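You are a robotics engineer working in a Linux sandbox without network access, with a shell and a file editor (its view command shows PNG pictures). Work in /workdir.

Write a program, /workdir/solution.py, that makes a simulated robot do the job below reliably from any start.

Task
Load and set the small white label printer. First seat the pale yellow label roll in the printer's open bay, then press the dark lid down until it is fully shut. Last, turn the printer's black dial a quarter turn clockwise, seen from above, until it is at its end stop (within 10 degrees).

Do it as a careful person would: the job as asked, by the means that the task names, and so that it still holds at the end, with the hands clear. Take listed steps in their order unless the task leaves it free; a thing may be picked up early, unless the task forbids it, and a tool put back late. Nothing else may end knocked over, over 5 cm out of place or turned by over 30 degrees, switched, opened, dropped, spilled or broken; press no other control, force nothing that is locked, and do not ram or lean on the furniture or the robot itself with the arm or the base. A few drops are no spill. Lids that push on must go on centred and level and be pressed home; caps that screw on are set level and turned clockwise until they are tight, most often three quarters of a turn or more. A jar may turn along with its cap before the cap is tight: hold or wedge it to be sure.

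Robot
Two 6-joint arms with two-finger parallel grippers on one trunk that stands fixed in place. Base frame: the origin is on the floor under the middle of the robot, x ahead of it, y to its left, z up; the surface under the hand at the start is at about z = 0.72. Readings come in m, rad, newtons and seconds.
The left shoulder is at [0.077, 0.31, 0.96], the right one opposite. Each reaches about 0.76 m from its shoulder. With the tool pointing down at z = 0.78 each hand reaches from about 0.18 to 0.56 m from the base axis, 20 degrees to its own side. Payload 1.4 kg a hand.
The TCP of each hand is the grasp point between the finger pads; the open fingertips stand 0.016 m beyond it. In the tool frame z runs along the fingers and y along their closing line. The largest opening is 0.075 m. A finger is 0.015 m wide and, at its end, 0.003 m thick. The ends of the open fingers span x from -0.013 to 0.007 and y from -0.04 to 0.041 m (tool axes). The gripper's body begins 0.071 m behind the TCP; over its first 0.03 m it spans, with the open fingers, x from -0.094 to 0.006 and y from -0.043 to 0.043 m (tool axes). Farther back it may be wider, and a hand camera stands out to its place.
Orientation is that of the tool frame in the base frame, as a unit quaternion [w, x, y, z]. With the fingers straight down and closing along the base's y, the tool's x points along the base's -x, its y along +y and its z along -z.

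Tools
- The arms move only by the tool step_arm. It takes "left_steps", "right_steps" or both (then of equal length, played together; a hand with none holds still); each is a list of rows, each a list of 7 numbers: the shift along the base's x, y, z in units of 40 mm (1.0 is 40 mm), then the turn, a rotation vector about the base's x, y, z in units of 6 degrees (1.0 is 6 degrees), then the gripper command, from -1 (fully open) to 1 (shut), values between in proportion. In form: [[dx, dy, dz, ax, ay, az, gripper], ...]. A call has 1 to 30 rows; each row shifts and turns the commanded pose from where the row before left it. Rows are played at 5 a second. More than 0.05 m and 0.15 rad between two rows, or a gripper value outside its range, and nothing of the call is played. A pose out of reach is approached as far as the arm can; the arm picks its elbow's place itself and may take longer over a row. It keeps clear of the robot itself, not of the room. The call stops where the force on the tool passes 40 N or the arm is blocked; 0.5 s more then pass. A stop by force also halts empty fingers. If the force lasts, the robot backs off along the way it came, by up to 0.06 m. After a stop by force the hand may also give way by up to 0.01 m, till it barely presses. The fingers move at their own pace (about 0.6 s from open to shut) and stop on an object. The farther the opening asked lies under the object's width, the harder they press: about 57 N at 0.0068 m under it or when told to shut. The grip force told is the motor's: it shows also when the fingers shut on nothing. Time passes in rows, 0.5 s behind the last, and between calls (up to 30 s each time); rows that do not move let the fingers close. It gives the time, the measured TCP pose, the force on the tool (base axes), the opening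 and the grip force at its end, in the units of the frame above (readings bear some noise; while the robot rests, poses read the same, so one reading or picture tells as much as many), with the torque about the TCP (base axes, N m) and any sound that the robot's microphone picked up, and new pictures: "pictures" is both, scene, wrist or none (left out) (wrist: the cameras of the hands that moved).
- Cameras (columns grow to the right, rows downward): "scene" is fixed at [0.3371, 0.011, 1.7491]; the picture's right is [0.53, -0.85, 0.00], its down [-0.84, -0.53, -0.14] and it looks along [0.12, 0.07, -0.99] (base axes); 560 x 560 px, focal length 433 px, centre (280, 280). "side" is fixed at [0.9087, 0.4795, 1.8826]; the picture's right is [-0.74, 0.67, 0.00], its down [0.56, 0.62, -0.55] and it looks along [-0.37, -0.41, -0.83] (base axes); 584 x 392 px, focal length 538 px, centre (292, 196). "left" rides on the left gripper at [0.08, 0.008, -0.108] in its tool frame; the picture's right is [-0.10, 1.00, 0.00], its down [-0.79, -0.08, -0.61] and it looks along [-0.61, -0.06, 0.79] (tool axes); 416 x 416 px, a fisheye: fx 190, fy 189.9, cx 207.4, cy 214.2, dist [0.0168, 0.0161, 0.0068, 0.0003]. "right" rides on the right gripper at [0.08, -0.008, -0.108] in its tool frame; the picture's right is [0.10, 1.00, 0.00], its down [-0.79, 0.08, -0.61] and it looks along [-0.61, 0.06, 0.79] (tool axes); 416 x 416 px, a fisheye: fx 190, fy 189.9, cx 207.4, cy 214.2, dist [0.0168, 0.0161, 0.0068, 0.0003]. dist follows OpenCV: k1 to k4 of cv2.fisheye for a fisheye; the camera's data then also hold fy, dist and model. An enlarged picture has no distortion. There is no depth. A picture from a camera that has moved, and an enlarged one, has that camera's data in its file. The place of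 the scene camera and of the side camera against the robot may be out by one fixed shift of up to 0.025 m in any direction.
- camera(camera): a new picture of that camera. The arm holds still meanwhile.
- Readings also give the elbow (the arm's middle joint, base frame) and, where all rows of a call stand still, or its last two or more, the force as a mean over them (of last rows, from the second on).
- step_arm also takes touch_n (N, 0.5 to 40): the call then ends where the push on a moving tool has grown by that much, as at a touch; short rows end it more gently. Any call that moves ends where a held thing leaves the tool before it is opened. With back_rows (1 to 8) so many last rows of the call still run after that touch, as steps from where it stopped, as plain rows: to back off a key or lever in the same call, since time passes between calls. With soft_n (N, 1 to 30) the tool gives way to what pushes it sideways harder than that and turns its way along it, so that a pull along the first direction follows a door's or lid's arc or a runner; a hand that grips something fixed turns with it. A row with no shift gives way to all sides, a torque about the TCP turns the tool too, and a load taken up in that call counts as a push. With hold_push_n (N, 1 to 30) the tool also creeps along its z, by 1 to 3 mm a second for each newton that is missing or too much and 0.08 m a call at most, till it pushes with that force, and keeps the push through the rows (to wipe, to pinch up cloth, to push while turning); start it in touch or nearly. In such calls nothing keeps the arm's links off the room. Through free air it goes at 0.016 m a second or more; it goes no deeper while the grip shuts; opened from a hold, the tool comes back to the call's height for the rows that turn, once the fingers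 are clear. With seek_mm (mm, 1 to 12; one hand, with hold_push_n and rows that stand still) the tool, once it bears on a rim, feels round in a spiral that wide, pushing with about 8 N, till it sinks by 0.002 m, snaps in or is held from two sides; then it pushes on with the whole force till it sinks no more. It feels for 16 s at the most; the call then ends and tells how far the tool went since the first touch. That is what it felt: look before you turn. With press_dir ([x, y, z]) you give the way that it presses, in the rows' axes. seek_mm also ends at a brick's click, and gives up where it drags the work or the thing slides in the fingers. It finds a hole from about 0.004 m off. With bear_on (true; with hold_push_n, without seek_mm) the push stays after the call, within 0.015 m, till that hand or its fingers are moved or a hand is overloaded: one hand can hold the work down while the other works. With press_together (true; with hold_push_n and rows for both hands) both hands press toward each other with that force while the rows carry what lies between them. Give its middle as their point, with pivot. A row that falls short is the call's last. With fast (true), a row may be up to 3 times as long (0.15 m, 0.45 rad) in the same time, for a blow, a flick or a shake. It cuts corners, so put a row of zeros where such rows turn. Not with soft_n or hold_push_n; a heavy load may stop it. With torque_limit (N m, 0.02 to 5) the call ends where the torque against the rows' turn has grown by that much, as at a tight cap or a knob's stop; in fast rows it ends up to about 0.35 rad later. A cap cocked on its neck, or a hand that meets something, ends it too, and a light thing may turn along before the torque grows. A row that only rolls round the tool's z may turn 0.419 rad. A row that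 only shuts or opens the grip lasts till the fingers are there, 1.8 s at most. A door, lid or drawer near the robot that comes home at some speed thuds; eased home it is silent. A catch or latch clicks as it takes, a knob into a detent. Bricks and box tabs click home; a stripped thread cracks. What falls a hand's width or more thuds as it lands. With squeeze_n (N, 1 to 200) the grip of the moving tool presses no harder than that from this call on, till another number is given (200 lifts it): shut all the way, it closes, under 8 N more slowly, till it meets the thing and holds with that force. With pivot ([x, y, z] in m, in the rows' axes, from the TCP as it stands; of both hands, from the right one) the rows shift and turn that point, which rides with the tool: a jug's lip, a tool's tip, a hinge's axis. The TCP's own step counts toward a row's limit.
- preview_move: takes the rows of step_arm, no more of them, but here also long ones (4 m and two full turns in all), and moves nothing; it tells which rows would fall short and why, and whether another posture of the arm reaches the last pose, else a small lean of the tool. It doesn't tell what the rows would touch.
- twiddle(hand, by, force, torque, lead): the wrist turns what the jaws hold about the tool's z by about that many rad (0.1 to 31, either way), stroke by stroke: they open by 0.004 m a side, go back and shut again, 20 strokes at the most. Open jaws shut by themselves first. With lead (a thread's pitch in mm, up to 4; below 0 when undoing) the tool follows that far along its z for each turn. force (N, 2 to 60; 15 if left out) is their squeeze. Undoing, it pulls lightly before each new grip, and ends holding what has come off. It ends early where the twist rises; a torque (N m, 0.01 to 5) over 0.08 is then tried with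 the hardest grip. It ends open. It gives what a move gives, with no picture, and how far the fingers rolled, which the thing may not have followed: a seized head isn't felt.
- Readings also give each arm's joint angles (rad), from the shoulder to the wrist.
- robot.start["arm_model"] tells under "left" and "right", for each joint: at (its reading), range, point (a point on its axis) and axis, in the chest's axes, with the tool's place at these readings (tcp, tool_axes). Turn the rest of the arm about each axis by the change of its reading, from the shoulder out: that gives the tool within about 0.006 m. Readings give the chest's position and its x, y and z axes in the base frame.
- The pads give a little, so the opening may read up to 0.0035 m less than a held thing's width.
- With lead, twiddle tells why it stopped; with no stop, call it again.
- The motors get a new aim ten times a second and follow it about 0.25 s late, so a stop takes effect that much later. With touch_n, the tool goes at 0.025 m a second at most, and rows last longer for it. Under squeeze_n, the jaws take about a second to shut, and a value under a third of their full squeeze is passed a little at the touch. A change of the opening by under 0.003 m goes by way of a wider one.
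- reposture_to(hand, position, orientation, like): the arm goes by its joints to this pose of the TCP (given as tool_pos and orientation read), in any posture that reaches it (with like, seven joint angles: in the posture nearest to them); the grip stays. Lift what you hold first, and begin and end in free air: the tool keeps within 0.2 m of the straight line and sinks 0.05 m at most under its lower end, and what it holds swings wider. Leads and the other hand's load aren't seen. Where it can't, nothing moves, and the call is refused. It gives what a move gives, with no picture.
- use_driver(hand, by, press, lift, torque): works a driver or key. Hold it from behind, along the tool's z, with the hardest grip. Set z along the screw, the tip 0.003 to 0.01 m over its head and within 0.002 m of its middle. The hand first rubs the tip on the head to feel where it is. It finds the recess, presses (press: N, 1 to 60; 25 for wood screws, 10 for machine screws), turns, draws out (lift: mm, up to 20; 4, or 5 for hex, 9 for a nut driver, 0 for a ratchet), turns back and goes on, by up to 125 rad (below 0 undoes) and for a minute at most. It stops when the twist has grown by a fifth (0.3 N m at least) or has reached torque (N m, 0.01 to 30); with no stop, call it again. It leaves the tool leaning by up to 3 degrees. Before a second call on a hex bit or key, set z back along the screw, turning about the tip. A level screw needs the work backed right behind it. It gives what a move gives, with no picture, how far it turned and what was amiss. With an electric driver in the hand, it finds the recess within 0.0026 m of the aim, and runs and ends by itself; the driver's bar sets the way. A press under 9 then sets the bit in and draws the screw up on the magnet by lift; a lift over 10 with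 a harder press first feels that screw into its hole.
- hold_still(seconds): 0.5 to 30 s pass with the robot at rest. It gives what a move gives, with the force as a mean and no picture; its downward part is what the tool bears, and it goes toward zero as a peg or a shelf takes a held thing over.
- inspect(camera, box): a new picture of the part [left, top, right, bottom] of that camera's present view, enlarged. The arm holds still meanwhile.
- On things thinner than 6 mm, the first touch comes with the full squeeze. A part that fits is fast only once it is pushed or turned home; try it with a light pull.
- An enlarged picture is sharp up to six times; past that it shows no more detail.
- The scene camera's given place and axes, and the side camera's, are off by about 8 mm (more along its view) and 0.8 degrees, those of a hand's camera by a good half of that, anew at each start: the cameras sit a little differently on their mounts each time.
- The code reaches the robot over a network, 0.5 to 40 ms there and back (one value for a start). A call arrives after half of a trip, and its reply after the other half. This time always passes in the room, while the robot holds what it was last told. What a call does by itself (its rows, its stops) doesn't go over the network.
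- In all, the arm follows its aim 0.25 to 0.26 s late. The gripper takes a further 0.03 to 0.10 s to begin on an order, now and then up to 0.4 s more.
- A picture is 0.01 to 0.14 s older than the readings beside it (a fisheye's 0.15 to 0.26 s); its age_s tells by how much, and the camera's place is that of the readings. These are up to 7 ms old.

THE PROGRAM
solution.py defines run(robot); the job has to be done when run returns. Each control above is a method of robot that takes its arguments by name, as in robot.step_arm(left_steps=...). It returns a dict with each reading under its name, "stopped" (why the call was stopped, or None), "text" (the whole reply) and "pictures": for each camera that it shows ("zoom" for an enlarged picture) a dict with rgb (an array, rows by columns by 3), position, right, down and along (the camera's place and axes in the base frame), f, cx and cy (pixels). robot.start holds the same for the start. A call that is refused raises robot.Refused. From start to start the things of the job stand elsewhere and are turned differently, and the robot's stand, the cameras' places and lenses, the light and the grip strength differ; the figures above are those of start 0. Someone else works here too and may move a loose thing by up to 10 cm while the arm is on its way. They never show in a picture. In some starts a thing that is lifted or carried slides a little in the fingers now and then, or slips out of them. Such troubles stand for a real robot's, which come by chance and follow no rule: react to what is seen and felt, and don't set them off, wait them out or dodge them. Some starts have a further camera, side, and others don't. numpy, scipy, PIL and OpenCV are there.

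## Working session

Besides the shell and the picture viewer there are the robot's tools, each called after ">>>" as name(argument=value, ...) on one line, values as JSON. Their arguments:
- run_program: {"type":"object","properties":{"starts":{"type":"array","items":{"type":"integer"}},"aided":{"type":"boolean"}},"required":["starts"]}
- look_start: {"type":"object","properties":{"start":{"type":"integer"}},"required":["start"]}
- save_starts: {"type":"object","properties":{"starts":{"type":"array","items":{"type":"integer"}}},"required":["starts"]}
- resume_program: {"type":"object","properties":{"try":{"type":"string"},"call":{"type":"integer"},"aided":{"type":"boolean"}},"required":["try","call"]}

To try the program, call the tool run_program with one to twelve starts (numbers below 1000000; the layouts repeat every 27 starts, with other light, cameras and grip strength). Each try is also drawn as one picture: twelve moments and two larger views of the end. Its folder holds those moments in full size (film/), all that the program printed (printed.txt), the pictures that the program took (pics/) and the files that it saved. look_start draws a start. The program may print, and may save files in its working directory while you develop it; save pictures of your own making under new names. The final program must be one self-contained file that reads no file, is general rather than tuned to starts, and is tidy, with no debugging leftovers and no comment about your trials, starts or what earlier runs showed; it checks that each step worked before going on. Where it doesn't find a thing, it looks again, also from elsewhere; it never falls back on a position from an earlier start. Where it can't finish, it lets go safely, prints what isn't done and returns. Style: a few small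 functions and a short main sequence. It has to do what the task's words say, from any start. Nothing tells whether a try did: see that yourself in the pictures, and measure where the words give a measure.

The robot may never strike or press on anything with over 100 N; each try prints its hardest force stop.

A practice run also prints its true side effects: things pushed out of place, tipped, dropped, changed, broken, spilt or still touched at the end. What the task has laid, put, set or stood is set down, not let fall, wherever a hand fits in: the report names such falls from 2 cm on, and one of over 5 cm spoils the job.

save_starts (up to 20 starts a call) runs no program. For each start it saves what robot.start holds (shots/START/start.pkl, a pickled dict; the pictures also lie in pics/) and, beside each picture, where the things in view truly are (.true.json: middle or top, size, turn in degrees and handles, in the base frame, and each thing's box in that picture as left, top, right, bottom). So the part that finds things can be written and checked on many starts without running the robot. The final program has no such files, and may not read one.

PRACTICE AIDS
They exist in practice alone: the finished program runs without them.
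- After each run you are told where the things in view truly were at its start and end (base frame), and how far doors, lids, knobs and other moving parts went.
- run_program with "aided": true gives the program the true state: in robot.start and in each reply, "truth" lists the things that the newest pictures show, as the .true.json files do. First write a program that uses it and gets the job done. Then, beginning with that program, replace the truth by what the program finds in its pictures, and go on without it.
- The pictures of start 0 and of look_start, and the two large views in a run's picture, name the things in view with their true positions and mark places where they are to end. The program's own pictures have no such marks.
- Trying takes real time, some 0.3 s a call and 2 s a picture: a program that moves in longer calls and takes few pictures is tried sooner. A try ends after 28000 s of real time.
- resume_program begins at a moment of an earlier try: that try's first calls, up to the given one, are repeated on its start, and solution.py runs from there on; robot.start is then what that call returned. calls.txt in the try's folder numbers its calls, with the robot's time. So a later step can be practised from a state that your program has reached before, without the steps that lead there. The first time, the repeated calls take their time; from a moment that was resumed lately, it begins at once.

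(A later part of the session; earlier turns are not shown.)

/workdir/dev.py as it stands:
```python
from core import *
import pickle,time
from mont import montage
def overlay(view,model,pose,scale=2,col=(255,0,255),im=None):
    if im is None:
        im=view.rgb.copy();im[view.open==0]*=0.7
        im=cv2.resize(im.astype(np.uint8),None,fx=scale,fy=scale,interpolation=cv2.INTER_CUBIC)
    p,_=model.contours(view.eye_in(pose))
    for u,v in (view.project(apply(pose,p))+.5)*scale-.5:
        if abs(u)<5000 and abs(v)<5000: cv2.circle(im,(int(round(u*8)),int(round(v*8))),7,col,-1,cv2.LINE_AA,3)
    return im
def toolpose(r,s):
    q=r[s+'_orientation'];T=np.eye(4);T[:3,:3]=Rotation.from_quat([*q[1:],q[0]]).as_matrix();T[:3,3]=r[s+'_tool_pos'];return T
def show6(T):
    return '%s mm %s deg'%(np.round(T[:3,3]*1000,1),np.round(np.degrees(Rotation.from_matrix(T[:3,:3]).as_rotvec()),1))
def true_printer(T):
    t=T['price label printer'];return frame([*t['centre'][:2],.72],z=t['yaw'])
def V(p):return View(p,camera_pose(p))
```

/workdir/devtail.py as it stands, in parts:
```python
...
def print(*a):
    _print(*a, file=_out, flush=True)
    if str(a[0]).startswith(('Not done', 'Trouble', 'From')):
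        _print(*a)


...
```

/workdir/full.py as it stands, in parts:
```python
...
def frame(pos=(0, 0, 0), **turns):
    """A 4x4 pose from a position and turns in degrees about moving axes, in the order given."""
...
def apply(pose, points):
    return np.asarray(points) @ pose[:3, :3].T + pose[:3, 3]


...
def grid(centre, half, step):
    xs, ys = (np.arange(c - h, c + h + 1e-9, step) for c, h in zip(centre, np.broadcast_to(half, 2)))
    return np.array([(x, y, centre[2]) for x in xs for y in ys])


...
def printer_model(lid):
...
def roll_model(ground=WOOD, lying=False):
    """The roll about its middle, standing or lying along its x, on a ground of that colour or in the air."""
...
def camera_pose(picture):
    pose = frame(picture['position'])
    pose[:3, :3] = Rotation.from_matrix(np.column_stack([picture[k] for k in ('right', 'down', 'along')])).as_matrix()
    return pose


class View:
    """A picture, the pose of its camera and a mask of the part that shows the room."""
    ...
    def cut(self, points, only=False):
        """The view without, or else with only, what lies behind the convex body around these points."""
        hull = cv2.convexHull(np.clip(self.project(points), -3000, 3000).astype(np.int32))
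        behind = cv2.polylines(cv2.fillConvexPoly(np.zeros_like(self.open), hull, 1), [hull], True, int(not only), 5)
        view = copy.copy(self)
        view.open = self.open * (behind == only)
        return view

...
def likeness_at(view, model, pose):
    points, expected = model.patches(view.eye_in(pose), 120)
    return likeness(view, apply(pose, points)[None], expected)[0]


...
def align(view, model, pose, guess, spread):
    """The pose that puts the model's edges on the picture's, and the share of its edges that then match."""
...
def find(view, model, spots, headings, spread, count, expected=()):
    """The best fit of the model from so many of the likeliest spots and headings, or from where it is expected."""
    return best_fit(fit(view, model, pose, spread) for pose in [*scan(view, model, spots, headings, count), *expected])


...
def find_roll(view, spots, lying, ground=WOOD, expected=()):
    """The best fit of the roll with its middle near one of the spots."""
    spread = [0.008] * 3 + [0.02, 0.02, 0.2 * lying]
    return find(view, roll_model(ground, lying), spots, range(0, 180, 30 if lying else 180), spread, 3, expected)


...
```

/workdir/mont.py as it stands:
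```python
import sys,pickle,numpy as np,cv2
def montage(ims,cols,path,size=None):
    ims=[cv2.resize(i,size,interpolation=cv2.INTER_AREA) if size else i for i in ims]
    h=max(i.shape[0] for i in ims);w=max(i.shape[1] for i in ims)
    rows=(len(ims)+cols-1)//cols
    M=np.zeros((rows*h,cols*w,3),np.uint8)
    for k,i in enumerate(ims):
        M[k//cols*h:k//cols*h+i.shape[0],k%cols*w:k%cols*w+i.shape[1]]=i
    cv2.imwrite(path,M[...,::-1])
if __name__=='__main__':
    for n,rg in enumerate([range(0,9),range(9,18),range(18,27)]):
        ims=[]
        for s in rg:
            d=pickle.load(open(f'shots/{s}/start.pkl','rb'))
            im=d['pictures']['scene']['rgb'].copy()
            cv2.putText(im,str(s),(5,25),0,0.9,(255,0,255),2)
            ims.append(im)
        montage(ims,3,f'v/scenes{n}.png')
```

>>> run_program(starts=[1001,1002,1003,1004,1005,1006,1007,1008,1009,1010,1011,1012])

```text
start 1001: the program ran to its end; ended at 251 s after 91 calls; force stops 0; side effects: none; picture: runs/025_start1001/film.png
truly, at the start (base frame, m): label roll middle [0.705, 0.166, 0.742], turned -119.0 degrees; label roll bay top [0.607, -0.041, 0.732], turned -135.0 degrees; label roll lid middle [0.651, -0.085, 0.855], turned to 105.0 degrees (shut 0.0, open 105.0); price dial middle [0.561, 0.04, 0.777], turned to -30.0 degrees (shut -60.0, open 60.0); print key middle [0.514, -0.002, 0.777], slid to -0.0 (shut 0.0, open 0.002); parcel middle [0.488, -0.233, 0.755], turned -138.0 degrees; marker pen middle [0.359, -0.323, 0.729], turned -60.0 degrees; price label printer middle [0.581, -0.015, 0.759], turned -135.0 degrees; pen pot middle [0.44, -0.409, 0.769], turned -135.0 degrees
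truly, at the end (base frame, m): label roll middle [0.607, -0.036, 0.754], turned -151.0 degrees; label roll lid middle [0.604, -0.039, 0.801], turned to -0.0 degrees (shut 0.0, open 105.0); price dial middle [0.561, 0.04, 0.777], turned to 57.9 degrees (shut -60.0, open 60.0); marker pen middle [0.359, -0.323, 0.729], turned -60.0 degrees; pen pot middle [0.44, -0.409, 0.769], turned -135.0 degrees; parcel middle [0.488, -0.233, 0.755], turned -138.0 degrees; till zero key middle [0.355, -0.68, 0.823], slid to -0.0 (shut 0.0, open 0.002); empty tape core middle [0.58, -0.368, 0.73], turned -135.0 degrees; till one key middle [0.377, -0.702, 0.823], slid to -0.0 (shut 0.0, open 0.002); embossing lever middle [0.592, -0.507, 0.797], turned to -30.0 degrees (shut -30.0, open 0.0); till cash key middle [0.313, -0.723, 0.823], slid to -0.0 (shut 0.0, open 0.002); till two key middle [0.356, -0.723, 0.823], slid to -0.0 (shut 0.0, open 0.002)
truly, parts that move: label roll lid turns from 0 (shut) to 105 (open) degrees: 105 at the start, -0 to 105 on the way, -0 at the end; price dial turns from -60 (shut) to 60 (open) degrees: -30 at the start, -30 to 60 on the way, 57.9 at the end; print key slides from 0 (shut) to 2 (open) mm: -0 at the start, -0 to -0 on the way, -0 at the end; till zero key slides from 0 (shut) to 2 (open) mm: -0 at the start, -0 to -0 on the way, -0 at the end; till one key slides from 0 (shut) to 2 (open) mm: -0 at the start, -0 to -0 on the way, -0 at the end; till cash key slides from 0 (shut) to 2 (open) mm: -0 at the start, -0 to -0 on the way, -0 at the end; embossing lever turns from -30 (shut) to 0 (open) degrees: -30 at the start, -30 to -30 on the way, -30 at the end; spray bottle trigger turns from 0 (shut) to 20 (open) degrees: -0 at the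 start, -0 to -0 on the way, -0 at the end
Done: the roll is seated, the lid is shut and the dial is at its stop.

start 1002: the program ran to its end; ended at 180 s after 63 calls; force stops 0; side effects: none; picture: runs/025_start1002/film.png
truly, at the start (base frame, m): label roll middle [0.614, 0.219, 0.742], turned -36.0 degrees; label roll bay top [0.571, -0.076, 0.732], turned -135.0 degrees; label roll lid middle [0.616, -0.121, 0.855], turned to 105.0 degrees (shut 0.0, open 105.0); price dial middle [0.525, 0.005, 0.777], turned to -30.0 degrees (shut -60.0, open 60.0); parcel middle [0.453, -0.269, 0.755], turned -138.0 degrees; print key middle [0.479, -0.037, 0.777], slid to -0.0 (shut 0.0, open 0.002); marker pen middle [0.323, -0.358, 0.729], turned -60.0 degrees; price label printer middle [0.546, -0.051, 0.759], turned -135.0 degrees; pen pot middle [0.404, -0.444, 0.769], turned -135.0 degrees; price label printer cord middle [0.61, -0.145, 0.751]; price label printer plug middle [0.629, -0.191, 0.741], turned -135.0 degrees
truly, at the end (base frame, m): label roll middle [0.573, -0.077, 0.754], turned -68.0 degrees; label roll lid middle [0.569, -0.074, 0.801], turned to -0.0 degrees (shut 0.0, open 105.0); price dial middle [0.525, 0.005, 0.777], turned to 60.0 degrees (shut -60.0, open 60.0); marker pen middle [0.323, -0.358, 0.729], turned -60.0 degrees; pen pot middle [0.404, -0.444, 0.769], turned -135.0 degrees; parcel middle [0.453, -0.269, 0.755], turned -138.0 degrees; empty tape core middle [0.544, -0.403, 0.73], turned -135.0 degrees; embossing lever middle [0.557, -0.543, 0.797], turned to -30.0 degrees (shut -30.0, open 0.0); till zero key middle [0.32, -0.716, 0.823], slid to -0.0 (shut 0.0, open 0.002); print key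 middle [0.479, -0.037, 0.777], slid to -0.0 (shut 0.0, open 0.002)
truly, parts that move: label roll lid turns from 0 (shut) to 105 (open) degrees: 105 at the start, -0 to 105 on the way, -0 at the end; price dial turns from -60 (shut) to 60 (open) degrees: -30 at the start, -30 to 60 on the way, 60 at the end; print key slides from 0 (shut) to 2 (open) mm: -0 at the start, -0 to -0 on the way, -0 at the end; embossing lever turns from -30 (shut) to 0 (open) degrees: -30 at the start, -30 to -30 on the way, -30 at the end; till zero key slides from 0 (shut) to 2 (open) mm: -0 at the start, -0 to -0 on the way, -0 at the end; spray bottle trigger turns from 0 (shut) to 20 (open) degrees: -0 at the start, -0 to -0 on the way, -0 at the end; sealer arm turns from -18 (shut) to 0 (open) degrees: -18 at the start, -18 to -18 on the way, -18 at the end
Done: the roll is seated, the lid is shut and the dial is at its stop.

start 1003: the program ran to its end; ended at 235 s after 87 calls; force stops 0; side effects: none; picture: runs/025_start1003/film.png
truly, at the start (base frame, m): label roll middle [0.567, 0.134, 0.742], turned 117.0 degrees; label roll bay top [0.571, -0.147, 0.732], turned -135.0 degrees; label roll lid middle [0.616, -0.192, 0.855], turned to 105.0 degrees (shut 0.0, open 105.0); price dial middle [0.525, -0.066, 0.777], turned to -30.0 degrees (shut -60.0, open 60.0); print key middle [0.479, -0.108, 0.777], slid to -0.0 (shut 0.0, open 0.002); parcel middle [0.453, -0.339, 0.755], turned -138.0 degrees; price label printer middle [0.546, -0.121, 0.759], turned -135.0 degrees; marker pen middle [0.323, -0.429, 0.729], turned -60.0 degrees; price label printer cord middle [0.61, -0.215, 0.751]
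truly, at the end (base frame, m): label roll middle [0.574, -0.144, 0.754], turned 7.0 degrees; label roll lid middle [0.569, -0.144, 0.801], turned to -0.0 degrees (shut 0.0, open 105.0); price dial middle [0.525, -0.066, 0.777], turned to 58.6 degrees (shut -60.0, open 60.0); marker pen middle [0.323, -0.429, 0.729], turned -60.0 degrees; parcel middle [0.453, -0.339, 0.755], turned -138.0 degrees; pen pot middle [0.404, -0.515, 0.769], turned -135.0 degrees; print key middle [0.479, -0.108, 0.777], slid to -0.0 (shut 0.0, open 0.002); empty tape core middle [0.544, -0.474, 0.73], turned -135.0 degrees; price label printer middle [0.546, -0.121, 0.759], turned -135.0 degrees
truly, parts that move: label roll lid turns from 0 (shut) to 105 (open) degrees: 105 at the start, -0 to 105 on the way, -0 at the end; price dial turns from -60 (shut) to 60 (open) degrees: -30 at the start, -30 to 60 on the way, 58.6 at the end; print key slides from 0 (shut) to 2 (open) mm: -0 at the start, -0 to -0 on the way, -0 at the end; spray bottle trigger turns from 0 (shut) to 20 (open) degrees: -0 at the start, -0 to -0 on the way, -0 at the end
Done: the roll is seated, the lid is shut and the dial is at its stop.

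start 1004: the program ran to its end; ended at 188 s after 67 calls; force stops 0; side effects: none; picture: runs/025_start1004/film.png
truly, at the start (base frame, m): label roll middle [0.596, 0.19, 0.742], turned 177.0 degrees; label roll bay top [0.571, -0.076, 0.732], turned -135.0 degrees; label roll lid middle [0.616, -0.121, 0.855], turned to 105.0 degrees (shut 0.0, open 105.0); price dial middle [0.525, 0.005, 0.777], turned to -30.0 degrees (shut -60.0, open 60.0); print key middle [0.479, -0.037, 0.777], slid to -0.0 (shut 0.0, open 0.002); parcel middle [0.453, -0.269, 0.755], turned -138.0 degrees; marker pen middle [0.323, -0.358, 0.729], turned -60.0 degrees; price label printer middle [0.546, -0.05, 0.759], turned -135.0 degrees; pen pot middle [0.405, -0.444, 0.769], turned -135.0 degrees; price label printer plug middle [0.629, -0.191, 0.741], turned -135.0 degrees; empty tape core middle [0.545, -0.403, 0.73], turned -135.0 degrees
truly, at the end (base frame, m): label roll middle [0.573, -0.077, 0.754], turned 149.0 degrees; label roll bay top [0.571, -0.077, 0.732], turned -135.0 degrees; label roll lid middle [0.568, -0.074, 0.801], turned to -0.0 degrees (shut 0.0, open 105.0); price dial middle [0.526, 0.005, 0.777], turned to 59.6 degrees (shut -60.0, open 60.0); marker pen middle [0.323, -0.358, 0.729], turned -60.0 degrees; pen pot middle [0.405, -0.444, 0.769], turned -135.0 degrees; parcel middle [0.453, -0.269, 0.755], turned -138.0 degrees; empty tape core middle [0.545, -0.403, 0.73], turned -135.0 degrees; embossing lever middle [0.557, -0.542, 0.797], turned to -30.0 degrees (shut -30.0, open 0.0); till zero key middle [0.32, -0.716, 0.823], slid to -0.0 (shut 0.0, open 0.002); print key middle [0.479, -0.037, 0.777], slid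 to -0.0 (shut 0.0, open 0.002)
truly, parts that move: label roll lid turns from 0 (shut) to 105 (open) degrees: 105 at the start, -0 to 105 on the way, -0 at the end; price dial turns from -60 (shut) to 60 (open) degrees: -30 at the start, -32 to 60 on the way, 59.6 at the end; print key slides from 0 (shut) to 2 (open) mm: -0 at the start, -0 to -0 on the way, -0 at the end; embossing lever turns from -30 (shut) to 0 (open) degrees: -30 at the start, -30 to -30 on the way, -30 at the end; till zero key slides from 0 (shut) to 2 (open) mm: -0 at the start, -0 to -0 on the way, -0 at the end; spray bottle trigger turns from 0 (shut) to 20 (open) degrees: -0 at the start, -0 to -0 on the way, -0 at the end; sealer arm turns from -18 (shut) to 0 (open) degrees: -18 at the start, -18 to -18 on the way, -18 at the end
Done: the roll is seated, the lid is shut and the dial is at its stop.

start 1005: the program ran to its end; ended at 243 s after 88 calls; force stops 0; side effects: none; picture: runs/025_start1005/film.png
truly, at the start (base frame, m): label roll middle [0.531, 0.1, 0.742], turned 142.0 degrees; label roll bay top [0.536, -0.112, 0.732], turned -135.0 degrees; label roll lid middle [0.58, -0.156, 0.855], turned to 105.0 degrees (shut 0.0, open 105.0); price dial middle [0.49, -0.03, 0.777], turned to -30.0 degrees (shut -60.0, open 60.0); print key middle [0.443, -0.073, 0.777], slid to -0.0 (shut 0.0, open 0.002); parcel middle [0.417, -0.304, 0.755], turned -138.0 degrees; price label printer middle [0.51, -0.086, 0.759], turned -135.0 degrees; price label printer cord middle [0.574, -0.18, 0.751]; marker pen middle [0.288, -0.394, 0.729], turned -60.0 degrees; price label printer plug middle [0.594, -0.226, 0.741], turned -135.0 degrees; pen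 pot middle [0.369, -0.479, 0.769], turned -135.0 degrees; empty tape core middle [0.509, -0.438, 0.73], turned -135.0 degrees; memo block middle [0.571, -0.387, 0.731], turned -138.0 degrees
truly, at the end (base frame, m): label roll middle [0.535, -0.111, 0.754], turned 124.0 degrees; label roll bay top [0.532, -0.115, 0.732], turned -138.0 degrees; label roll lid middle [0.53, -0.112, 0.801], turned to -0.0 degrees (shut 0.0, open 105.0); price dial middle [0.491, -0.031, 0.777], turned to 59.3 degrees (shut -60.0, open 60.0); marker pen middle [0.288, -0.394, 0.729], turned -60.0 degrees; parcel middle [0.417, -0.304, 0.755], turned -138.0 degrees; pen pot middle [0.369, -0.479, 0.769], turned -135.0 degrees; print key middle [0.442, -0.071, 0.777], slid to -0.0 (shut 0.0, open 0.002); empty tape core middle [0.509, -0.438, 0.73], turned -135.0 degrees; embossing lever middle [0.521, -0.578, 0.797], turned to -30.0 degrees (shut -30.0, open 0.0); memo block middle [0.571, -0.387, 0.731], turned -138.0 degrees; price label printer cord middle [0.569, -0.185, 0.752]; price label printer middle [0.508, -0.087, 0.759], turned -138.0 degrees; price label printer plug middle [0.593, -0.226, 0.741], turned -127.0 degrees
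truly, parts that move: label roll lid turns from 0 (shut) to 105 (open) degrees: 105 at the start, -0 to 105 on the way, -0 at the end; price dial turns from -60 (shut) to 60 (open) degrees: -30 at the start, -30 to 60 on the way, 59.3 at the end; print key slides from 0 (shut) to 2 (open) mm: -0 at the start, -0 to -0 on the way, -0 at the end; embossing lever turns from -30 (shut) to 0 (open) degrees: -30 at the start, -30 to -30 on the way, -30 at the end
Done: the roll is seated, the lid is shut and the dial is at its stop.

start 1006: the program ran to its end; ended at 215 s after 76 calls; force stops 0; side effects: none; picture: runs/025_start1006/film.png
truly, at the start (base frame, m): label roll middle [0.516, 0.17, 0.742], turned -125.0 degrees; label roll bay top [0.536, -0.041, 0.732], turned -135.0 degrees; label roll lid middle [0.58, -0.085, 0.855], turned to 105.0 degrees (shut 0.0, open 105.0); price dial middle [0.49, 0.04, 0.777], turned to -30.0 degrees (shut -60.0, open 60.0); print key middle [0.443, -0.002, 0.777], slid to -0.0 (shut 0.0, open 0.002); parcel middle [0.417, -0.233, 0.755], turned -138.0 degrees; marker pen middle [0.288, -0.323, 0.729], turned -60.0 degrees; price label printer middle [0.51, -0.015, 0.759], turned -135.0 degrees; price label printer cord middle [0.574, -0.109, 0.751]; pen pot middle [0.369, -0.409, 0.769], turned -135.0 degrees; price label printer plug middle [0.594, -0.155, 0.741], turned -135.0 degrees
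truly, at the end (base frame, m): label roll middle [0.532, -0.039, 0.754], turned -171.0 degrees; label roll bay top [0.536, -0.042, 0.732], turned -137.0 degrees; label roll lid middle [0.533, -0.039, 0.801], turned to -0.0 degrees (shut 0.0, open 105.0); price dial middle [0.492, 0.041, 0.777], turned to 60.0 degrees (shut -60.0, open 60.0); marker pen middle [0.288, -0.323, 0.729], turned -60.0 degrees; pen pot middle [0.369, -0.409, 0.769], turned -135.0 degrees; parcel middle [0.417, -0.233, 0.755], turned -138.0 degrees; empty tape core middle [0.509, -0.368, 0.73], turned -135.0 degrees; embossing lever middle [0.521, -0.507, 0.797], turned to -30.0 degrees (shut -30.0, open 0.0); till zero key middle [0.284, -0.68, 0.823], slid to -0.0 (shut 0.0, open 0.002); till one key middle [0.306, -0.702, 0.823], slid to -0.0 (shut 0.0, open 0.002); embossing press middle [0.511, -0.497, 0.743], turned -135.0 degrees; memo block middle [0.571, -0.317, 0.731], turned -138.0 degrees; till cash key middle [0.242, -0.723, 0.823], slid to -0.0 (shut 0.0, open 0.002); till two key middle [0.286, -0.723, 0.823], slid to -0.0 (shut 0.0, open 0.002); till four key middle [0.328, -0.724, 0.823], slid to -0.0 (shut 0.0, open 0.002)
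truly, parts that move: label roll lid turns from 0 (shut) to 105 (open) degrees: 105 at the start, -0 to 105 on the way, -0 at the end; price dial turns from -60 (shut) to 60 (open) degrees: -30 at the start, -30.5 to 60 on the way, 60 at the end; print key slides from 0 (shut) to 2 (open) mm: -0 at the start, -0 to -0 on the way, -0 at the end; embossing lever turns from -30 (shut) to 0 (open) degrees: -30 at the start, -30 to -30 on the way, -30 at the end; till zero key slides from 0 (shut) to 2 (open) mm: -0 at the start, -0 to -0 on the way, -0 at the end; till one key slides from 0 (shut) to 2 (open) mm: -0 at the start, -0 to -0 on the way, -0 at the end; till cash key slides from 0 (shut) to 2 (open) mm: -0 at the start, -0 to -0 on the way, -0 at the end; till two key slides from 0 (shut) to 2 (open) mm: -0 at the start, -0 to -0 on the way, -0 at the end
Trouble: the roll is not where it was
Done: the roll is seated, the lid is shut and the dial is at its stop.

start 1007: the program ran to its end; ended at 184 s after 63 calls; force stops 0; side effects: none; picture: runs/025_start1007/film.png
truly, at the start (base frame, m): label roll middle [0.642, 0.243, 0.742], turned 125.0 degrees; label roll bay top [0.571, -0.076, 0.732], turned -135.0 degrees; label roll lid middle [0.616, -0.121, 0.855], turned to 105.0 degrees (shut 0.0, open 105.0); price dial middle [0.525, 0.005, 0.777], turned to -30.0 degrees (shut -60.0, open 60.0); print key middle [0.479, -0.037, 0.777], slid to -0.0 (shut 0.0, open 0.002); parcel middle [0.453, -0.269, 0.755], turned -138.0 degrees; marker pen middle [0.323, -0.358, 0.729], turned -60.0 degrees; price label printer middle [0.546, -0.05, 0.759], turned -135.0 degrees; price label printer cord middle [0.61, -0.145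, 0.751]; pen pot middle [0.405, -0.444, 0.769], turned -135.0 degrees; price label printer plug middle [0.629, -0.191, 0.741], turned -135.0 degrees
truly, at the end (base frame, m): label roll middle [0.578, -0.073, 0.754], turned 95.0 degrees; label roll bay top [0.571, -0.076, 0.732], turned -135.0 degrees; label roll lid middle [0.569, -0.073, 0.801], turned to -0.0 degrees (shut 0.0, open 105.0); price dial middle [0.525, 0.005, 0.777], turned to 60.0 degrees (shut -60.0, open 60.0); marker pen middle [0.323, -0.358, 0.729], turned -60.0 degrees; pen pot middle [0.405, -0.444, 0.769], turned -135.0 degrees; parcel middle [0.453, -0.269, 0.755], turned -138.0 degrees; empty tape core middle [0.545, -0.403, 0.73], turned -135.0 degrees; embossing lever middle [0.557, -0.542, 0.797], turned to -30.0 degrees (shut -30.0, open 0.0); till zero key middle [0.32, -0.716, 0.823], slid to -0.0 (shut 0.0, open 0.002); print key middle [0.479, -0.037, 0.777], slid to -0.0 (shut 0.0, open 0.002)
truly, parts that move: label roll lid turns from 0 (shut) to 105 (open) degrees: 105 at the start, -0 to 105 on the way, -0 at the end; price dial turns from -60 (shut) to 60 (open) degrees: -30 at the start, -30 to 60 on the way, 60 at the end; print key slides from 0 (shut) to 2 (open) mm: -0 at the start, -0 to -0 on the way, -0 at the end; embossing lever turns from -30 (shut) to 0 (open) degrees: -30 at the start, -30 to -30 on the way, -30 at the end; spray bottle trigger turns from 0 (shut) to 20 (open) degrees: -0 at the start, -0 to -0 on the way, -0 at the end; shopping basket right handle turns from 90 (shut) to -12 (open) degrees: 90 at the start, 90 to 90 on the way, 90 at the end; till zero key slides from 0 (shut) to 2 (open) mm: -0 at the start, -0 to -0 on the way, -0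 at the end; sealer arm turns from -18 (shut) to 0 (open) degrees: -18 at the start, -18 to -18 on the way, -18 at the end
Done: the roll is seated, the lid is shut and the dial is at its stop.

start 1008: the program ran to its end; ended at 189 s after 70 calls; force stops 0; side effects: none; picture: runs/025_start1008/film.png
truly, at the start (base frame, m): label roll middle [0.527, 0.053, 0.742], turned -159.0 degrees; label roll bay top [0.607, -0.112, 0.732], turned -135.0 degrees; label roll lid middle [0.651, -0.156, 0.855], turned to 105.0 degrees (shut 0.0, open 105.0); price dial middle [0.561, -0.03, 0.777], turned to -30.0 degrees (shut -60.0, open 60.0); print key middle [0.514, -0.073, 0.777], slid to -0.0 (shut 0.0, open 0.002); parcel middle [0.488, -0.304, 0.755], turned -138.0 degrees; marker pen middle [0.359, -0.394, 0.729], turned -60.0 degrees; price label printer middle [0.581, -0.086, 0.759], turned -135.0 degrees
truly, at the end (base frame, m): label roll middle [0.615, -0.113, 0.754], turned 175.0 degrees; label roll lid middle [0.604, -0.109, 0.801], turned to -0.0 degrees (shut 0.0, open 105.0); price dial middle [0.561, -0.03, 0.777], turned to 58.9 degrees (shut -60.0, open 60.0); marker pen middle [0.359, -0.394, 0.729], turned -60.0 degrees; pen pot middle [0.44, -0.479, 0.769], turned -135.0 degrees; parcel middle [0.488, -0.304, 0.755], turned -138.0 degrees; print key middle [0.514, -0.073, 0.777], slid to -0.0 (shut 0.0, open 0.002); empty tape core middle [0.58, -0.438, 0.73], turned -135.0 degrees
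truly, parts that move: label roll lid turns from 0 (shut) to 105 (open) degrees: 105 at the start, -0 to 105 on the way, -0 at the end; price dial turns from -60 (shut) to 60 (open) degrees: -30 at the start, -30 to 60 on the way, 58.9 at the end; print key slides from 0 (shut) to 2 (open) mm: -0 at the start, -0 to -0 on the way, -0 at the end; sealer arm turns from -18 (shut) to 0 (open) degrees: -18 at the start, -18 to -18 on the way, -18 at the end
Done: the roll is seated, the lid is shut and the dial is at its stop.

start 1009: the program ran to its end; ended at 181 s after 66 calls; force stops 0; side effects: none; picture: runs/025_start1009/film.png
truly, at the start (base frame, m): label roll middle [0.588, 0.148, 0.742], turned -74.0 degrees; label roll bay top [0.501, -0.076, 0.732], turned -135.0 degrees; label roll lid middle [0.545, -0.121, 0.855], turned to 105.0 degrees (shut 0.0, open 105.0); price dial middle [0.455, 0.005, 0.777], turned to -30.0 degrees (shut -60.0, open 60.0); parcel middle [0.382, -0.269, 0.755], turned -138.0 degrees; print key middle [0.408, -0.037, 0.777], slid to -0.0 (shut 0.0, open 0.002); marker pen middle [0.253, -0.358, 0.729], turned -60.0 degrees; price label printer middle [0.475, -0.05, 0.759], turned -135.0 degrees; price label printer cord middle [0.539, -0.145, 0.751]; pen pot middle [0.334, -0.444, 0.769], turned -135.0 degrees; price label printer plug middle [0.558, -0.191, 0.741], turned -135.0 degrees; empty tape core middle [0.474, -0.403, 0.73], turned -135.0 degrees; memo block middle [0.536, -0.352, 0.731], turned -138.0 degrees; memo block middle [0.6, -0.288, 0.731], turned -131.0 degrees
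truly, at the end (base frame, m): label roll middle [0.497, -0.074, 0.754], turned -102.0 degrees; label roll lid middle [0.498, -0.073, 0.801], turned to -0.0 degrees (shut 0.0, open 105.0); price dial middle [0.455, 0.005, 0.777], turned to 60.0 degrees (shut -60.0, open 60.0); marker pen middle [0.253, -0.358, 0.729], turned -60.0 degrees; pen pot middle [0.334, -0.444, 0.769], turned -135.0 degrees; parcel middle [0.382, -0.269, 0.755], turned -138.0 degrees; empty tape core middle [0.474, -0.403, 0.73], turned -135.0 degrees; embossing lever middle [0.486, -0.542, 0.797], turned to -30.0 degrees (shut -30.0, open 0.0); memo block middle [0.536, -0.352, 0.731], turned -138.0 degrees; print key middle [0.408, -0.037, 0.777], slid to -0.0 (shut 0.0, open 0.002); embossing press middle [0.476, -0.532, 0.743], turned -135.0 degrees; till zero key middle [0.249, -0.716, 0.823], slid to -0.0 (shut 0.0, open 0.002); price label printer plug middle [0.558, -0.191, 0.741], turned -135.0 degrees; price label printer cord middle [0.539, -0.145, 0.751]; till one key middle [0.271, -0.737, 0.823], slid to -0.0 (shut 0.0, open 0.002)
truly, parts that move: label roll lid turns from 0 (shut) to 105 (open) degrees: 105 at the start, -0 to 105 on the way, -0 at the end; price dial turns from -60 (shut) to 60 (open) degrees: -30 at the start, -30 to 60 on the way, 60 at the end; print key slides from 0 (shut) to 2 (open) mm: -0 at the start, -0 to -0 on the way, -0 at the end; embossing lever turns from -30 (shut) to 0 (open) degrees: -30 at the start, -30 to -30 on the way, -30 at the end; spray bottle trigger turns from 0 (shut) to 20 (open) degrees: -0 at the start, -0 to -0 on the way, -0 at the end; till zero key slides from 0 (shut) to 2 (open) mm: -0 at the start, -0 to -0 on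 the way, -0 at the end; sealer arm turns from -18 (shut) to 0 (open) degrees: -18 at the start, -18 to -18 on the way, -18 at the end; till one key slides from 0 (shut) to 2 (open) mm: -0 at the start, -0 to -0 on the way, -0 at the end
Done: the roll is seated, the lid is shut and the dial is at its stop.

start 1010: the program ran to its end; ended at 187 s after 66 calls; force stops 0; side effects: none; picture: runs/025_start1010/film.png
truly, at the start (base frame, m): label roll middle [0.564, 0.233, 0.742], turned -92.0 degrees; label roll bay top [0.571, -0.076, 0.732], turned -135.0 degrees; label roll lid middle [0.616, -0.121, 0.855], turned to 105.0 degrees (shut 0.0, open 105.0); price dial middle [0.525, 0.005, 0.777], turned to -30.0 degrees (shut -60.0, open 60.0); parcel middle [0.453, -0.269, 0.755], turned -138.0 degrees; print key middle [0.479, -0.037, 0.777], slid to -0.0 (shut 0.0, open 0.002); marker pen middle [0.323, -0.358, 0.729], turned -60.0 degrees; price label printer middle [0.546, -0.05, 0.759], turned -135.0 degrees; pen pot middle [0.405, -0.444, 0.769], turned -135.0 degrees; price label printer cord middle [0.61, -0.145, 0.751]; price label printer plug middle [0.629, -0.191, 0.741], turned -135.0 degrees; empty tape core middle [0.545, -0.403, 0.73], turned -135.0 degrees
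truly, at the end (base frame, m): label roll middle [0.573, -0.075, 0.754], turned -127.0 degrees; label roll lid middle [0.569, -0.073, 0.801], turned to -0.0 degrees (shut 0.0, open 105.0); price dial middle [0.525, 0.005, 0.777], turned to 59.4 degrees (shut -60.0, open 60.0); marker pen middle [0.323, -0.358, 0.729], turned -60.0 degrees; pen pot middle [0.405, -0.444, 0.769], turned -135.0 degrees; parcel middle [0.453, -0.269, 0.755], turned -138.0 degrees; empty tape core middle [0.545, -0.403, 0.73], turned -135.0 degrees; embossing lever middle [0.557, -0.542, 0.797], turned to -30.0 degrees (shut -30.0, open 0.0); till zero key middle [0.32, -0.716, 0.823], slid to -0.0 (shut 0.0, open 0.002); print key middle [0.479, -0.037, 0.777], slid to -0.0 (shut 0.0, open 0.002)
truly, parts that move: label roll lid turns from 0 (shut) to 105 (open) degrees: 105 at the start, -0 to 105 on the way, -0 at the end; price dial turns from -60 (shut) to 60 (open) degrees: -30 at the start, -30 to 60 on the way, 59.4 at the end; print key slides from 0 (shut) to 2 (open) mm: -0 at the start, -0 to -0 on the way, -0 at the end; embossing lever turns from -30 (shut) to 0 (open) degrees: -30 at the start, -30 to -30 on the way, -30 at the end; till zero key slides from 0 (shut) to 2 (open) mm: -0 at the start, -0 to -0 on the way, -0 at the end; sealer arm turns from -18 (shut) to 0 (open) degrees: -18 at the start, -18 to -18 on the way, -18 at the end
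Done: the roll is seated, the lid is shut and the dial is at its stop.

start 1011: the program ran to its end; ended at 217 s after 77 calls; force stops 0; side effects: none; picture: runs/025_start1011/film.png
truly, at the start (base frame, m): label roll middle [0.567, 0.236, 0.742], turned 115.0 degrees; label roll bay top [0.571, -0.076, 0.732], turned -135.0 degrees; label roll lid middle [0.616, -0.121, 0.855], turned to 105.0 degrees (shut 0.0, open 105.0); price dial middle [0.525, 0.005, 0.777], turned to -30.0 degrees (shut -60.0, open 60.0); print key middle [0.479, -0.037, 0.777], slid to -0.0 (shut 0.0, open 0.002); parcel middle [0.453, -0.269, 0.755], turned -138.0 degrees; price label printer middle [0.546, -0.05, 0.759], turned -135.0 degrees; marker pen middle [0.323, -0.358, 0.729], turned -60.0 degrees; pen pot middle [0.405, -0.444, 0.769], turned -135.0 degrees
truly, at the end (base frame, m): label roll middle [0.574, -0.076, 0.754], turned 83.0 degrees; label roll bay top [0.571, -0.076, 0.732], turned -135.0 degrees; label roll lid middle [0.569, -0.073, 0.801], turned to -0.0 degrees (shut 0.0, open 105.0); price dial middle [0.525, 0.005, 0.777], turned to 57.8 degrees (shut -60.0, open 60.0); marker pen middle [0.323, -0.358, 0.729], turned -60.0 degrees; pen pot middle [0.405, -0.444, 0.769], turned -135.0 degrees; parcel middle [0.453, -0.269, 0.755], turned -138.0 degrees; empty tape core middle [0.545, -0.403, 0.73], turned -135.0 degrees; embossing lever middle [0.557, -0.542, 0.797], turned to -30.0 degrees (shut -30.0, open 0.0); till zero key middle [0.32, -0.716, 0.823], slid to -0.0 (shut 0.0, open 0.002); print key middle [0.479, -0.037, 0.777], slid to -0.0 (shut 0.0, open 0.002)
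truly, parts that move: label roll lid turns from 0 (shut) to 105 (open) degrees: 105 at the start, -0 to 105 on the way, -0 at the end; price dial turns from -60 (shut) to 60 (open) degrees: -30 at the start, -30 to 60 on the way, 57.8 at the end; print key slides from 0 (shut) to 2 (open) mm: -0 at the start, -0 to -0 on the way, -0 at the end; embossing lever turns from -30 (shut) to 0 (open) degrees: -30 at the start, -30 to -30 on the way, -30 at the end; till zero key slides from 0 (shut) to 2 (open) mm: -0 at the start, -0 to -0 on the way, -0 at the end; spray bottle trigger turns from 0 (shut) to 20 (open) degrees: -0 at the start, -0 to -0 on the way, -0 at the end; shopping basket right handle turns from 90 (shut) to -12 (open) degrees: 90 at the start, 90 to 90 on the way, 90 at the end; sealer arm turns from -18 (shut) to 0 (open) degrees: -18 at the start, -18 to -18 on the way, -18 at the end
Trouble: the roll is not where it was
Done: the roll is seated, the lid is shut and the dial is at its stop.

start 1012: the program ran to its end; ended at 312 s after 84 calls; force stops 0; side effects: none; picture: runs/025_start1012/film.png
truly, at the start (base frame, m): label roll middle [0.575, 0.072, 0.742], turned -141.0 degrees; label roll bay top [0.571, -0.076, 0.732], turned -135.0 degrees; label roll lid middle [0.616, -0.121, 0.855], turned to 105.0 degrees (shut 0.0, open 105.0); price dial middle [0.525, 0.005, 0.777], turned to -30.0 degrees (shut -60.0, open 60.0); print key middle [0.479, -0.037, 0.777], slid to -0.0 (shut 0.0, open 0.002); parcel middle [0.453, -0.269, 0.755], turned -138.0 degrees; price label printer middle [0.546, -0.05, 0.759], turned -135.0 degrees; marker pen middle [0.323, -0.358, 0.729], turned -60.0 degrees;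 price label printer cord middle [0.61, -0.145, 0.751]; pen pot middle [0.405, -0.444, 0.769], turned -135.0 degrees; price label printer plug middle [0.629, -0.191, 0.741], turned -135.0 degrees
truly, at the end (base frame, m): label roll middle [0.575, 0.072, 0.742], turned -141.0 degrees; label roll bay top [0.571, -0.076, 0.732], turned -135.0 degrees; label roll lid middle [0.616, -0.121, 0.855], turned to 105.0 degrees (shut 0.0, open 105.0); price dial middle [0.525, 0.005, 0.777], turned to -30.0 degrees (shut -60.0, open 60.0); marker pen middle [0.323, -0.358, 0.729], turned -60.0 degrees; pen pot middle [0.405, -0.444, 0.769], turned -135.0 degrees; parcel middle [0.453, -0.269, 0.755], turned -138.0 degrees; empty tape core middle [0.545, -0.403, 0.73], turned -135.0 degrees; till zero key middle [0.32, -0.716, 0.823], slid to -0.0 (shut 0.0, open 0.002); print key middle [0.479, -0.037, 0.777], slid to -0.0 (shut 0.0, open 0.002)
truly, parts that move: label roll lid turns from 0 (shut) to 105 (open) degrees: 105 at the start, 105 to 105 on the way, 105 at the end; price dial turns from -60 (shut) to 60 (open) degrees: -30 at the start, -30 to -30 on the way, -30 at the end; print key slides from 0 (shut) to 2 (open) mm: -0 at the start, -0 to -0 on the way, -0 at the end; embossing lever turns from -30 (shut) to 0 (open) degrees: -30 at the start, -30 to -30 on the way, -30 at the end; till zero key slides from 0 (shut) to 2 (open) mm: -0 at the start, -0 to -0 on the way, -0 at the end
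Trouble: the roll is not where it was
Trouble: the roll is not where it was
Trouble: the roll is not where it was
Trouble: the roll is not where it was
Trouble: the roll is not where it was
Trouble: the roll is not where it was
Trouble: the roll is not where it was
Trouble: the roll is not where it was
Not done: seating the roll, shutting the lid, turning the dial.
```

```bash
cd /workdir && cmp full.py solution.py; ls runs/025_start1012 runs/025_start1012/pics | head -60; head -24 runs/025_start1012/calls.txt
```

```text
runs/025_start1012:
calls.txt
film
film.png
pics
printed.txt
solution.py

runs/025_start1012/pics:
000_left.json
000_left.png
000_right.json
000_right.png
000_scene.json
000_scene.png
000_side.json
000_side.png
004_scene.json
004_scene.png
005_zoom.json
005_zoom.png
008_left.json
008_left.png
011_left.json
011_left.png
014_left.json
014_left.png
018_scene.json
018_scene.png
019_zoom.json
019_zoom.png
022_left.json
022_left.png
025_left.json
025_left.png
028_left.json
028_left.png
032_scene.json
032_scene.png
033_zoom.json
033_zoom.png
036_left.json
036_left.png
039_left.json
039_left.png
041_left.json
041_left.png
045_scene.json
045_scene.png
046_zoom.json
046_zoom.png
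049_left.json
049_left.png
051_left.json
051_left.png
054_left.json
054_left.png
058_scene.json
058_scene.png
059_zoom.json
1 3.6 s step_arm
2 5.9 s step_arm
3 6.0 s camera
4 9.0 s inspect
5 25.2 s step_arm
6 25.3 s camera
7 30.7 s step_arm
8 30.8 s camera
9 35.9 s step_arm
10 35.9 s camera
11 39.7 s step_arm
12 43.9 s step_arm
13 43.9 s camera
14 47.5 s inspect
15 63.1 s step_arm
16 63.1 s camera
17 68.8 s step_arm
18 68.8 s camera
19 74.0 s step_arm
20 74.1 s camera
21 78.3 s step_arm
22 82.4 s step_arm
23 82.5 s camera
24 85.9 s inspect
```

View /workdir/runs/025_start1012/film.png

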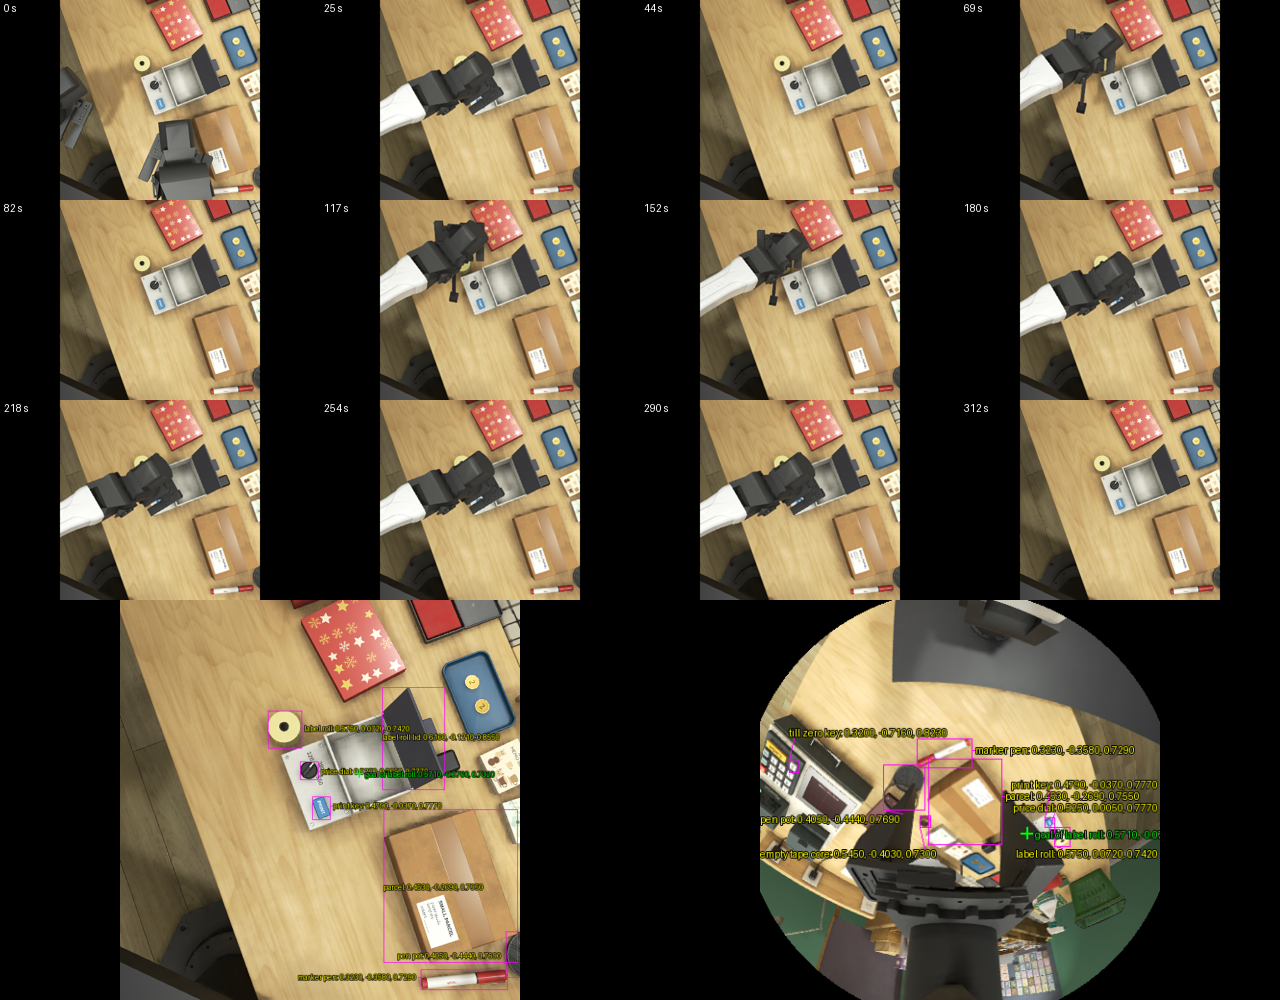

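```bash
cd /workdir && python - <<'EOF'
import cv2
from mont import montage
d='runs/025_start1012/pics/'
ims=[cv2.imread(d+n+'_left.png')[...,::-1] for n in ('008','011','014','025','028','039')]
montage(ims,3,'v/m.png',(480,480))
EOF
ls runs/025_start1012/pics | grep left.png | tr '\n' ' '; cat runs/025_start1012/pics/011_left.json; cat t23.py
```

```text
000_left.png 008_left.png 011_left.png 014_left.png 022_left.png 025_left.png 028_left.png 036_left.png 039_left.png 041_left.png 049_left.png 051_left.png 054_left.png 062_left.png 064_left.png 067_left.png 074_left.png 076_left.png 078_left.png 086_left.png 088_left.png 090_left.png 098_left.png 100_left.png 102_left.png {"position": [0.4276, 0.0457, 0.9421], "right": [-0.2272, 0.9729, 0.0422], "down": [0.3861, 0.0502, 0.9211], "along": [0.894, 0.2255, -0.387], "f": 190.0, "cx": 207.4, "cy": 214.2, "fy": 189.9, "dist": [0.0168, 0.0161, 0.0068, 0.0003], "model": "fisheye", "age_s": 0.206}import sys,glob,json,re,os,time
import full
from full import *
from PIL import Image
def pic(fn):
    d=json.load(open(fn[:-4]+'.json'));d['rgb']=np.array(Image.open(fn).convert('RGB'));return d
class Rb:
    def inspect(s,**k): return {'pictures':{'zoom':s.z}}
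log=[]
_f=full.find
def f(*a):
    p,q=_f(*a);log.append(round(float(q),2));return p,q
full.find=f
for run in sys.argv[1:]:
    T=[(l.split()[1],eval(l[l.index('['):])) for l in open(f'runs/{run}/log.txt') if re.match(r'\s+TRUE (scene|side)',l)]
    W=[f for f in sorted(glob.glob(f'runs/{run}/pics/*.png')) if re.search(r'_(scene|side)',f) and '000_' not in f]
    last=None
    for fn,(cam,tr) in zip(W,T):
        n=int(os.path.basename(fn)[:3]);z=f'runs/{run}/pics/{n+1:03d}_zoom.png'
        tr={t[0]:t[1:] for t in tr}
        if not os.path.exists(z) or (cam,tr)==last: continue
        last=(cam,tr)
        r=Rb();r.z=pic(z);w=pic(fn);log.clear()
        try:
            o=overview(r,View(w,camera_pose(w)),cam)
            lid=read_lid(o)
            if lid: res='dial %.1f'%read_dial(o)
            else:
                ro=read_roll(o);P=frame((*o.printer[:2,3],.72),z=bearing(o.printer[:,0]));res='%s %s seated %s'%(np.round(ro.pose[:3,3],3),ro.lying,roll_is_seated(ro))
            print(run,n,cam,'lid',lid,res,log,'| true',tr.get('l lid'),tr.get(' dial'),tr.get(' roll',[0])[0],flush=True)
        except Trouble as e: print(run,n,cam,'FAIL',e,log,tr,flush=True)
```

View /workdir/v/m.png

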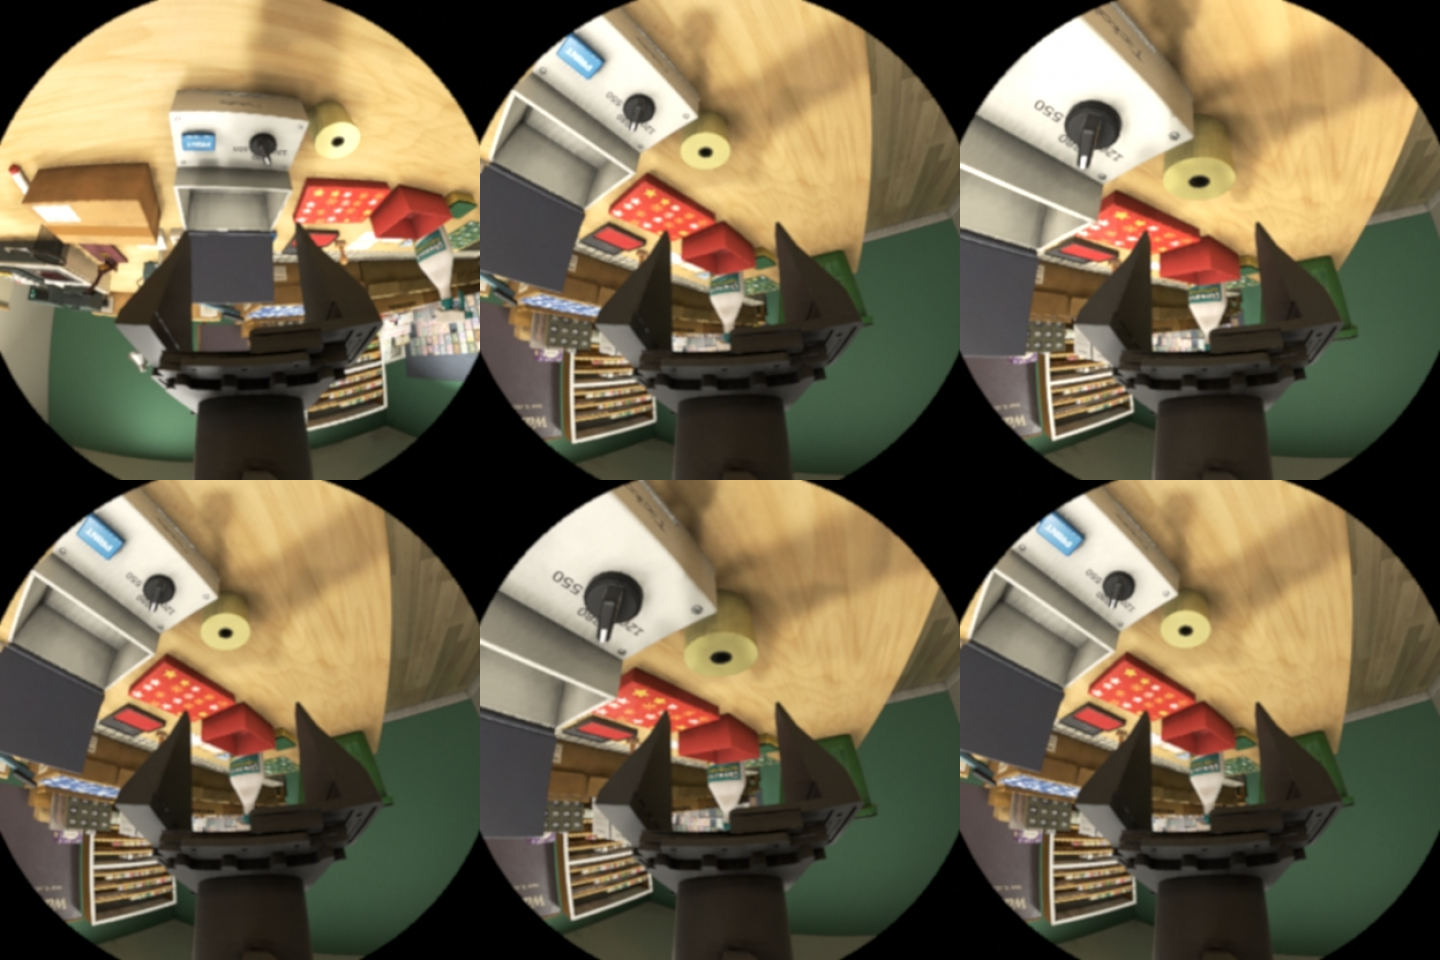

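```bash
cd /workdir && cat > t26.py <<'EOF'
import json
from dev import overlay
from full import *
from PIL import Image
from mont import montage
def pic(fn):
    d=json.load(open(fn[:-4]+'.json'));d['rgb']=np.array(Image.open(fn).convert('RGB'));return d
P=frame((0.546,-0.0505,0.72),z=-135); R=frame((0.575,0.072,0.7425))
ims=[]
for n in ('011','014','028','041','054','067'):
    p=pic(f'runs/025_start1012/pics/{n}_left.png'); v=View(p,camera_pose(p))
    seen,q=find(v,printer_model(105),grid(P[:3,3],0.024,0.008),[-135],[0.015]*3+[0.05]*3,3)
    v=View(p,P@np.linalg.inv(seen)@camera_pose(p))
    out=[]
    for name,w in (('plain',v),('masked',v.cut(apply(P,printer_model(0).corners)))):
        pose,qq=find_roll(w,grid(R[:3,3],0.03,0.005),False,expected=[R])
        _,e=align(w,roll_model(),pose,pose,[0.008]*3+[0.02,0.02,0])
        out.append('%s q %.2f edges %.2f like %.2f off %s'%(name,qq,e,likeness_at(w,roll_model(),pose),np.round((pose-R)[:3,3]*1000,1)))
        if n in('014','028'): ims.append(overlay(w,roll_model(),pose))
    print(n,'printer q %.2f'%q,*out,sep=' | ')
montage(ims,2,'v/m.png',(600,600))
EOF
export OMP_NUM_THREADS=1 OPENBLAS_NUM_THREADS=1; python t26.py
```

```text
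011 | printer q 0.66 | plain q 0.33 edges 0.69 like 0.47 off [ 0.7 -0.2 -0.5] | masked q 0.59 edges 0.77 like 0.75 off [ 0.4 -0.1 -0.1]
014 | printer q 0.56 | plain q 0.22 edges 0.66 like 0.34 off [ 0.7  0.3 -0.5] | masked q 0.53 edges 0.70 like 0.74 off [ 0.6  0.1 -0.3]
028 | printer q 0.55 | plain q 0.23 edges 0.73 like 0.33 off [ 0.6  0.  -0.3] | masked q 0.59 edges 0.79 like 0.74 off [ 0.5 -0.1 -0.2]
041 | printer q 0.57 | plain q 0.24 edges 0.71 like 0.33 off [ 0.5 -0.1 -0.3] | masked q 0.59 edges 0.79 like 0.74 off [ 0.5 -0.2 -0.2]
054 | printer q 0.55 | plain q 0.23 edges 0.62 like 0.36 off [ 0.7 -0.1 -0.7] | masked q 0.52 edges 0.69 like 0.74 off [ 0.4 -0.3 -0.5]
067 | printer q 0.56 | plain q 0.23 edges 0.61 like 0.35 off [ 0.6  0.1 -0.4] | masked q 0.52 edges 0.70 like 0.75 off [ 0.6 -0.2 -0.3]
```

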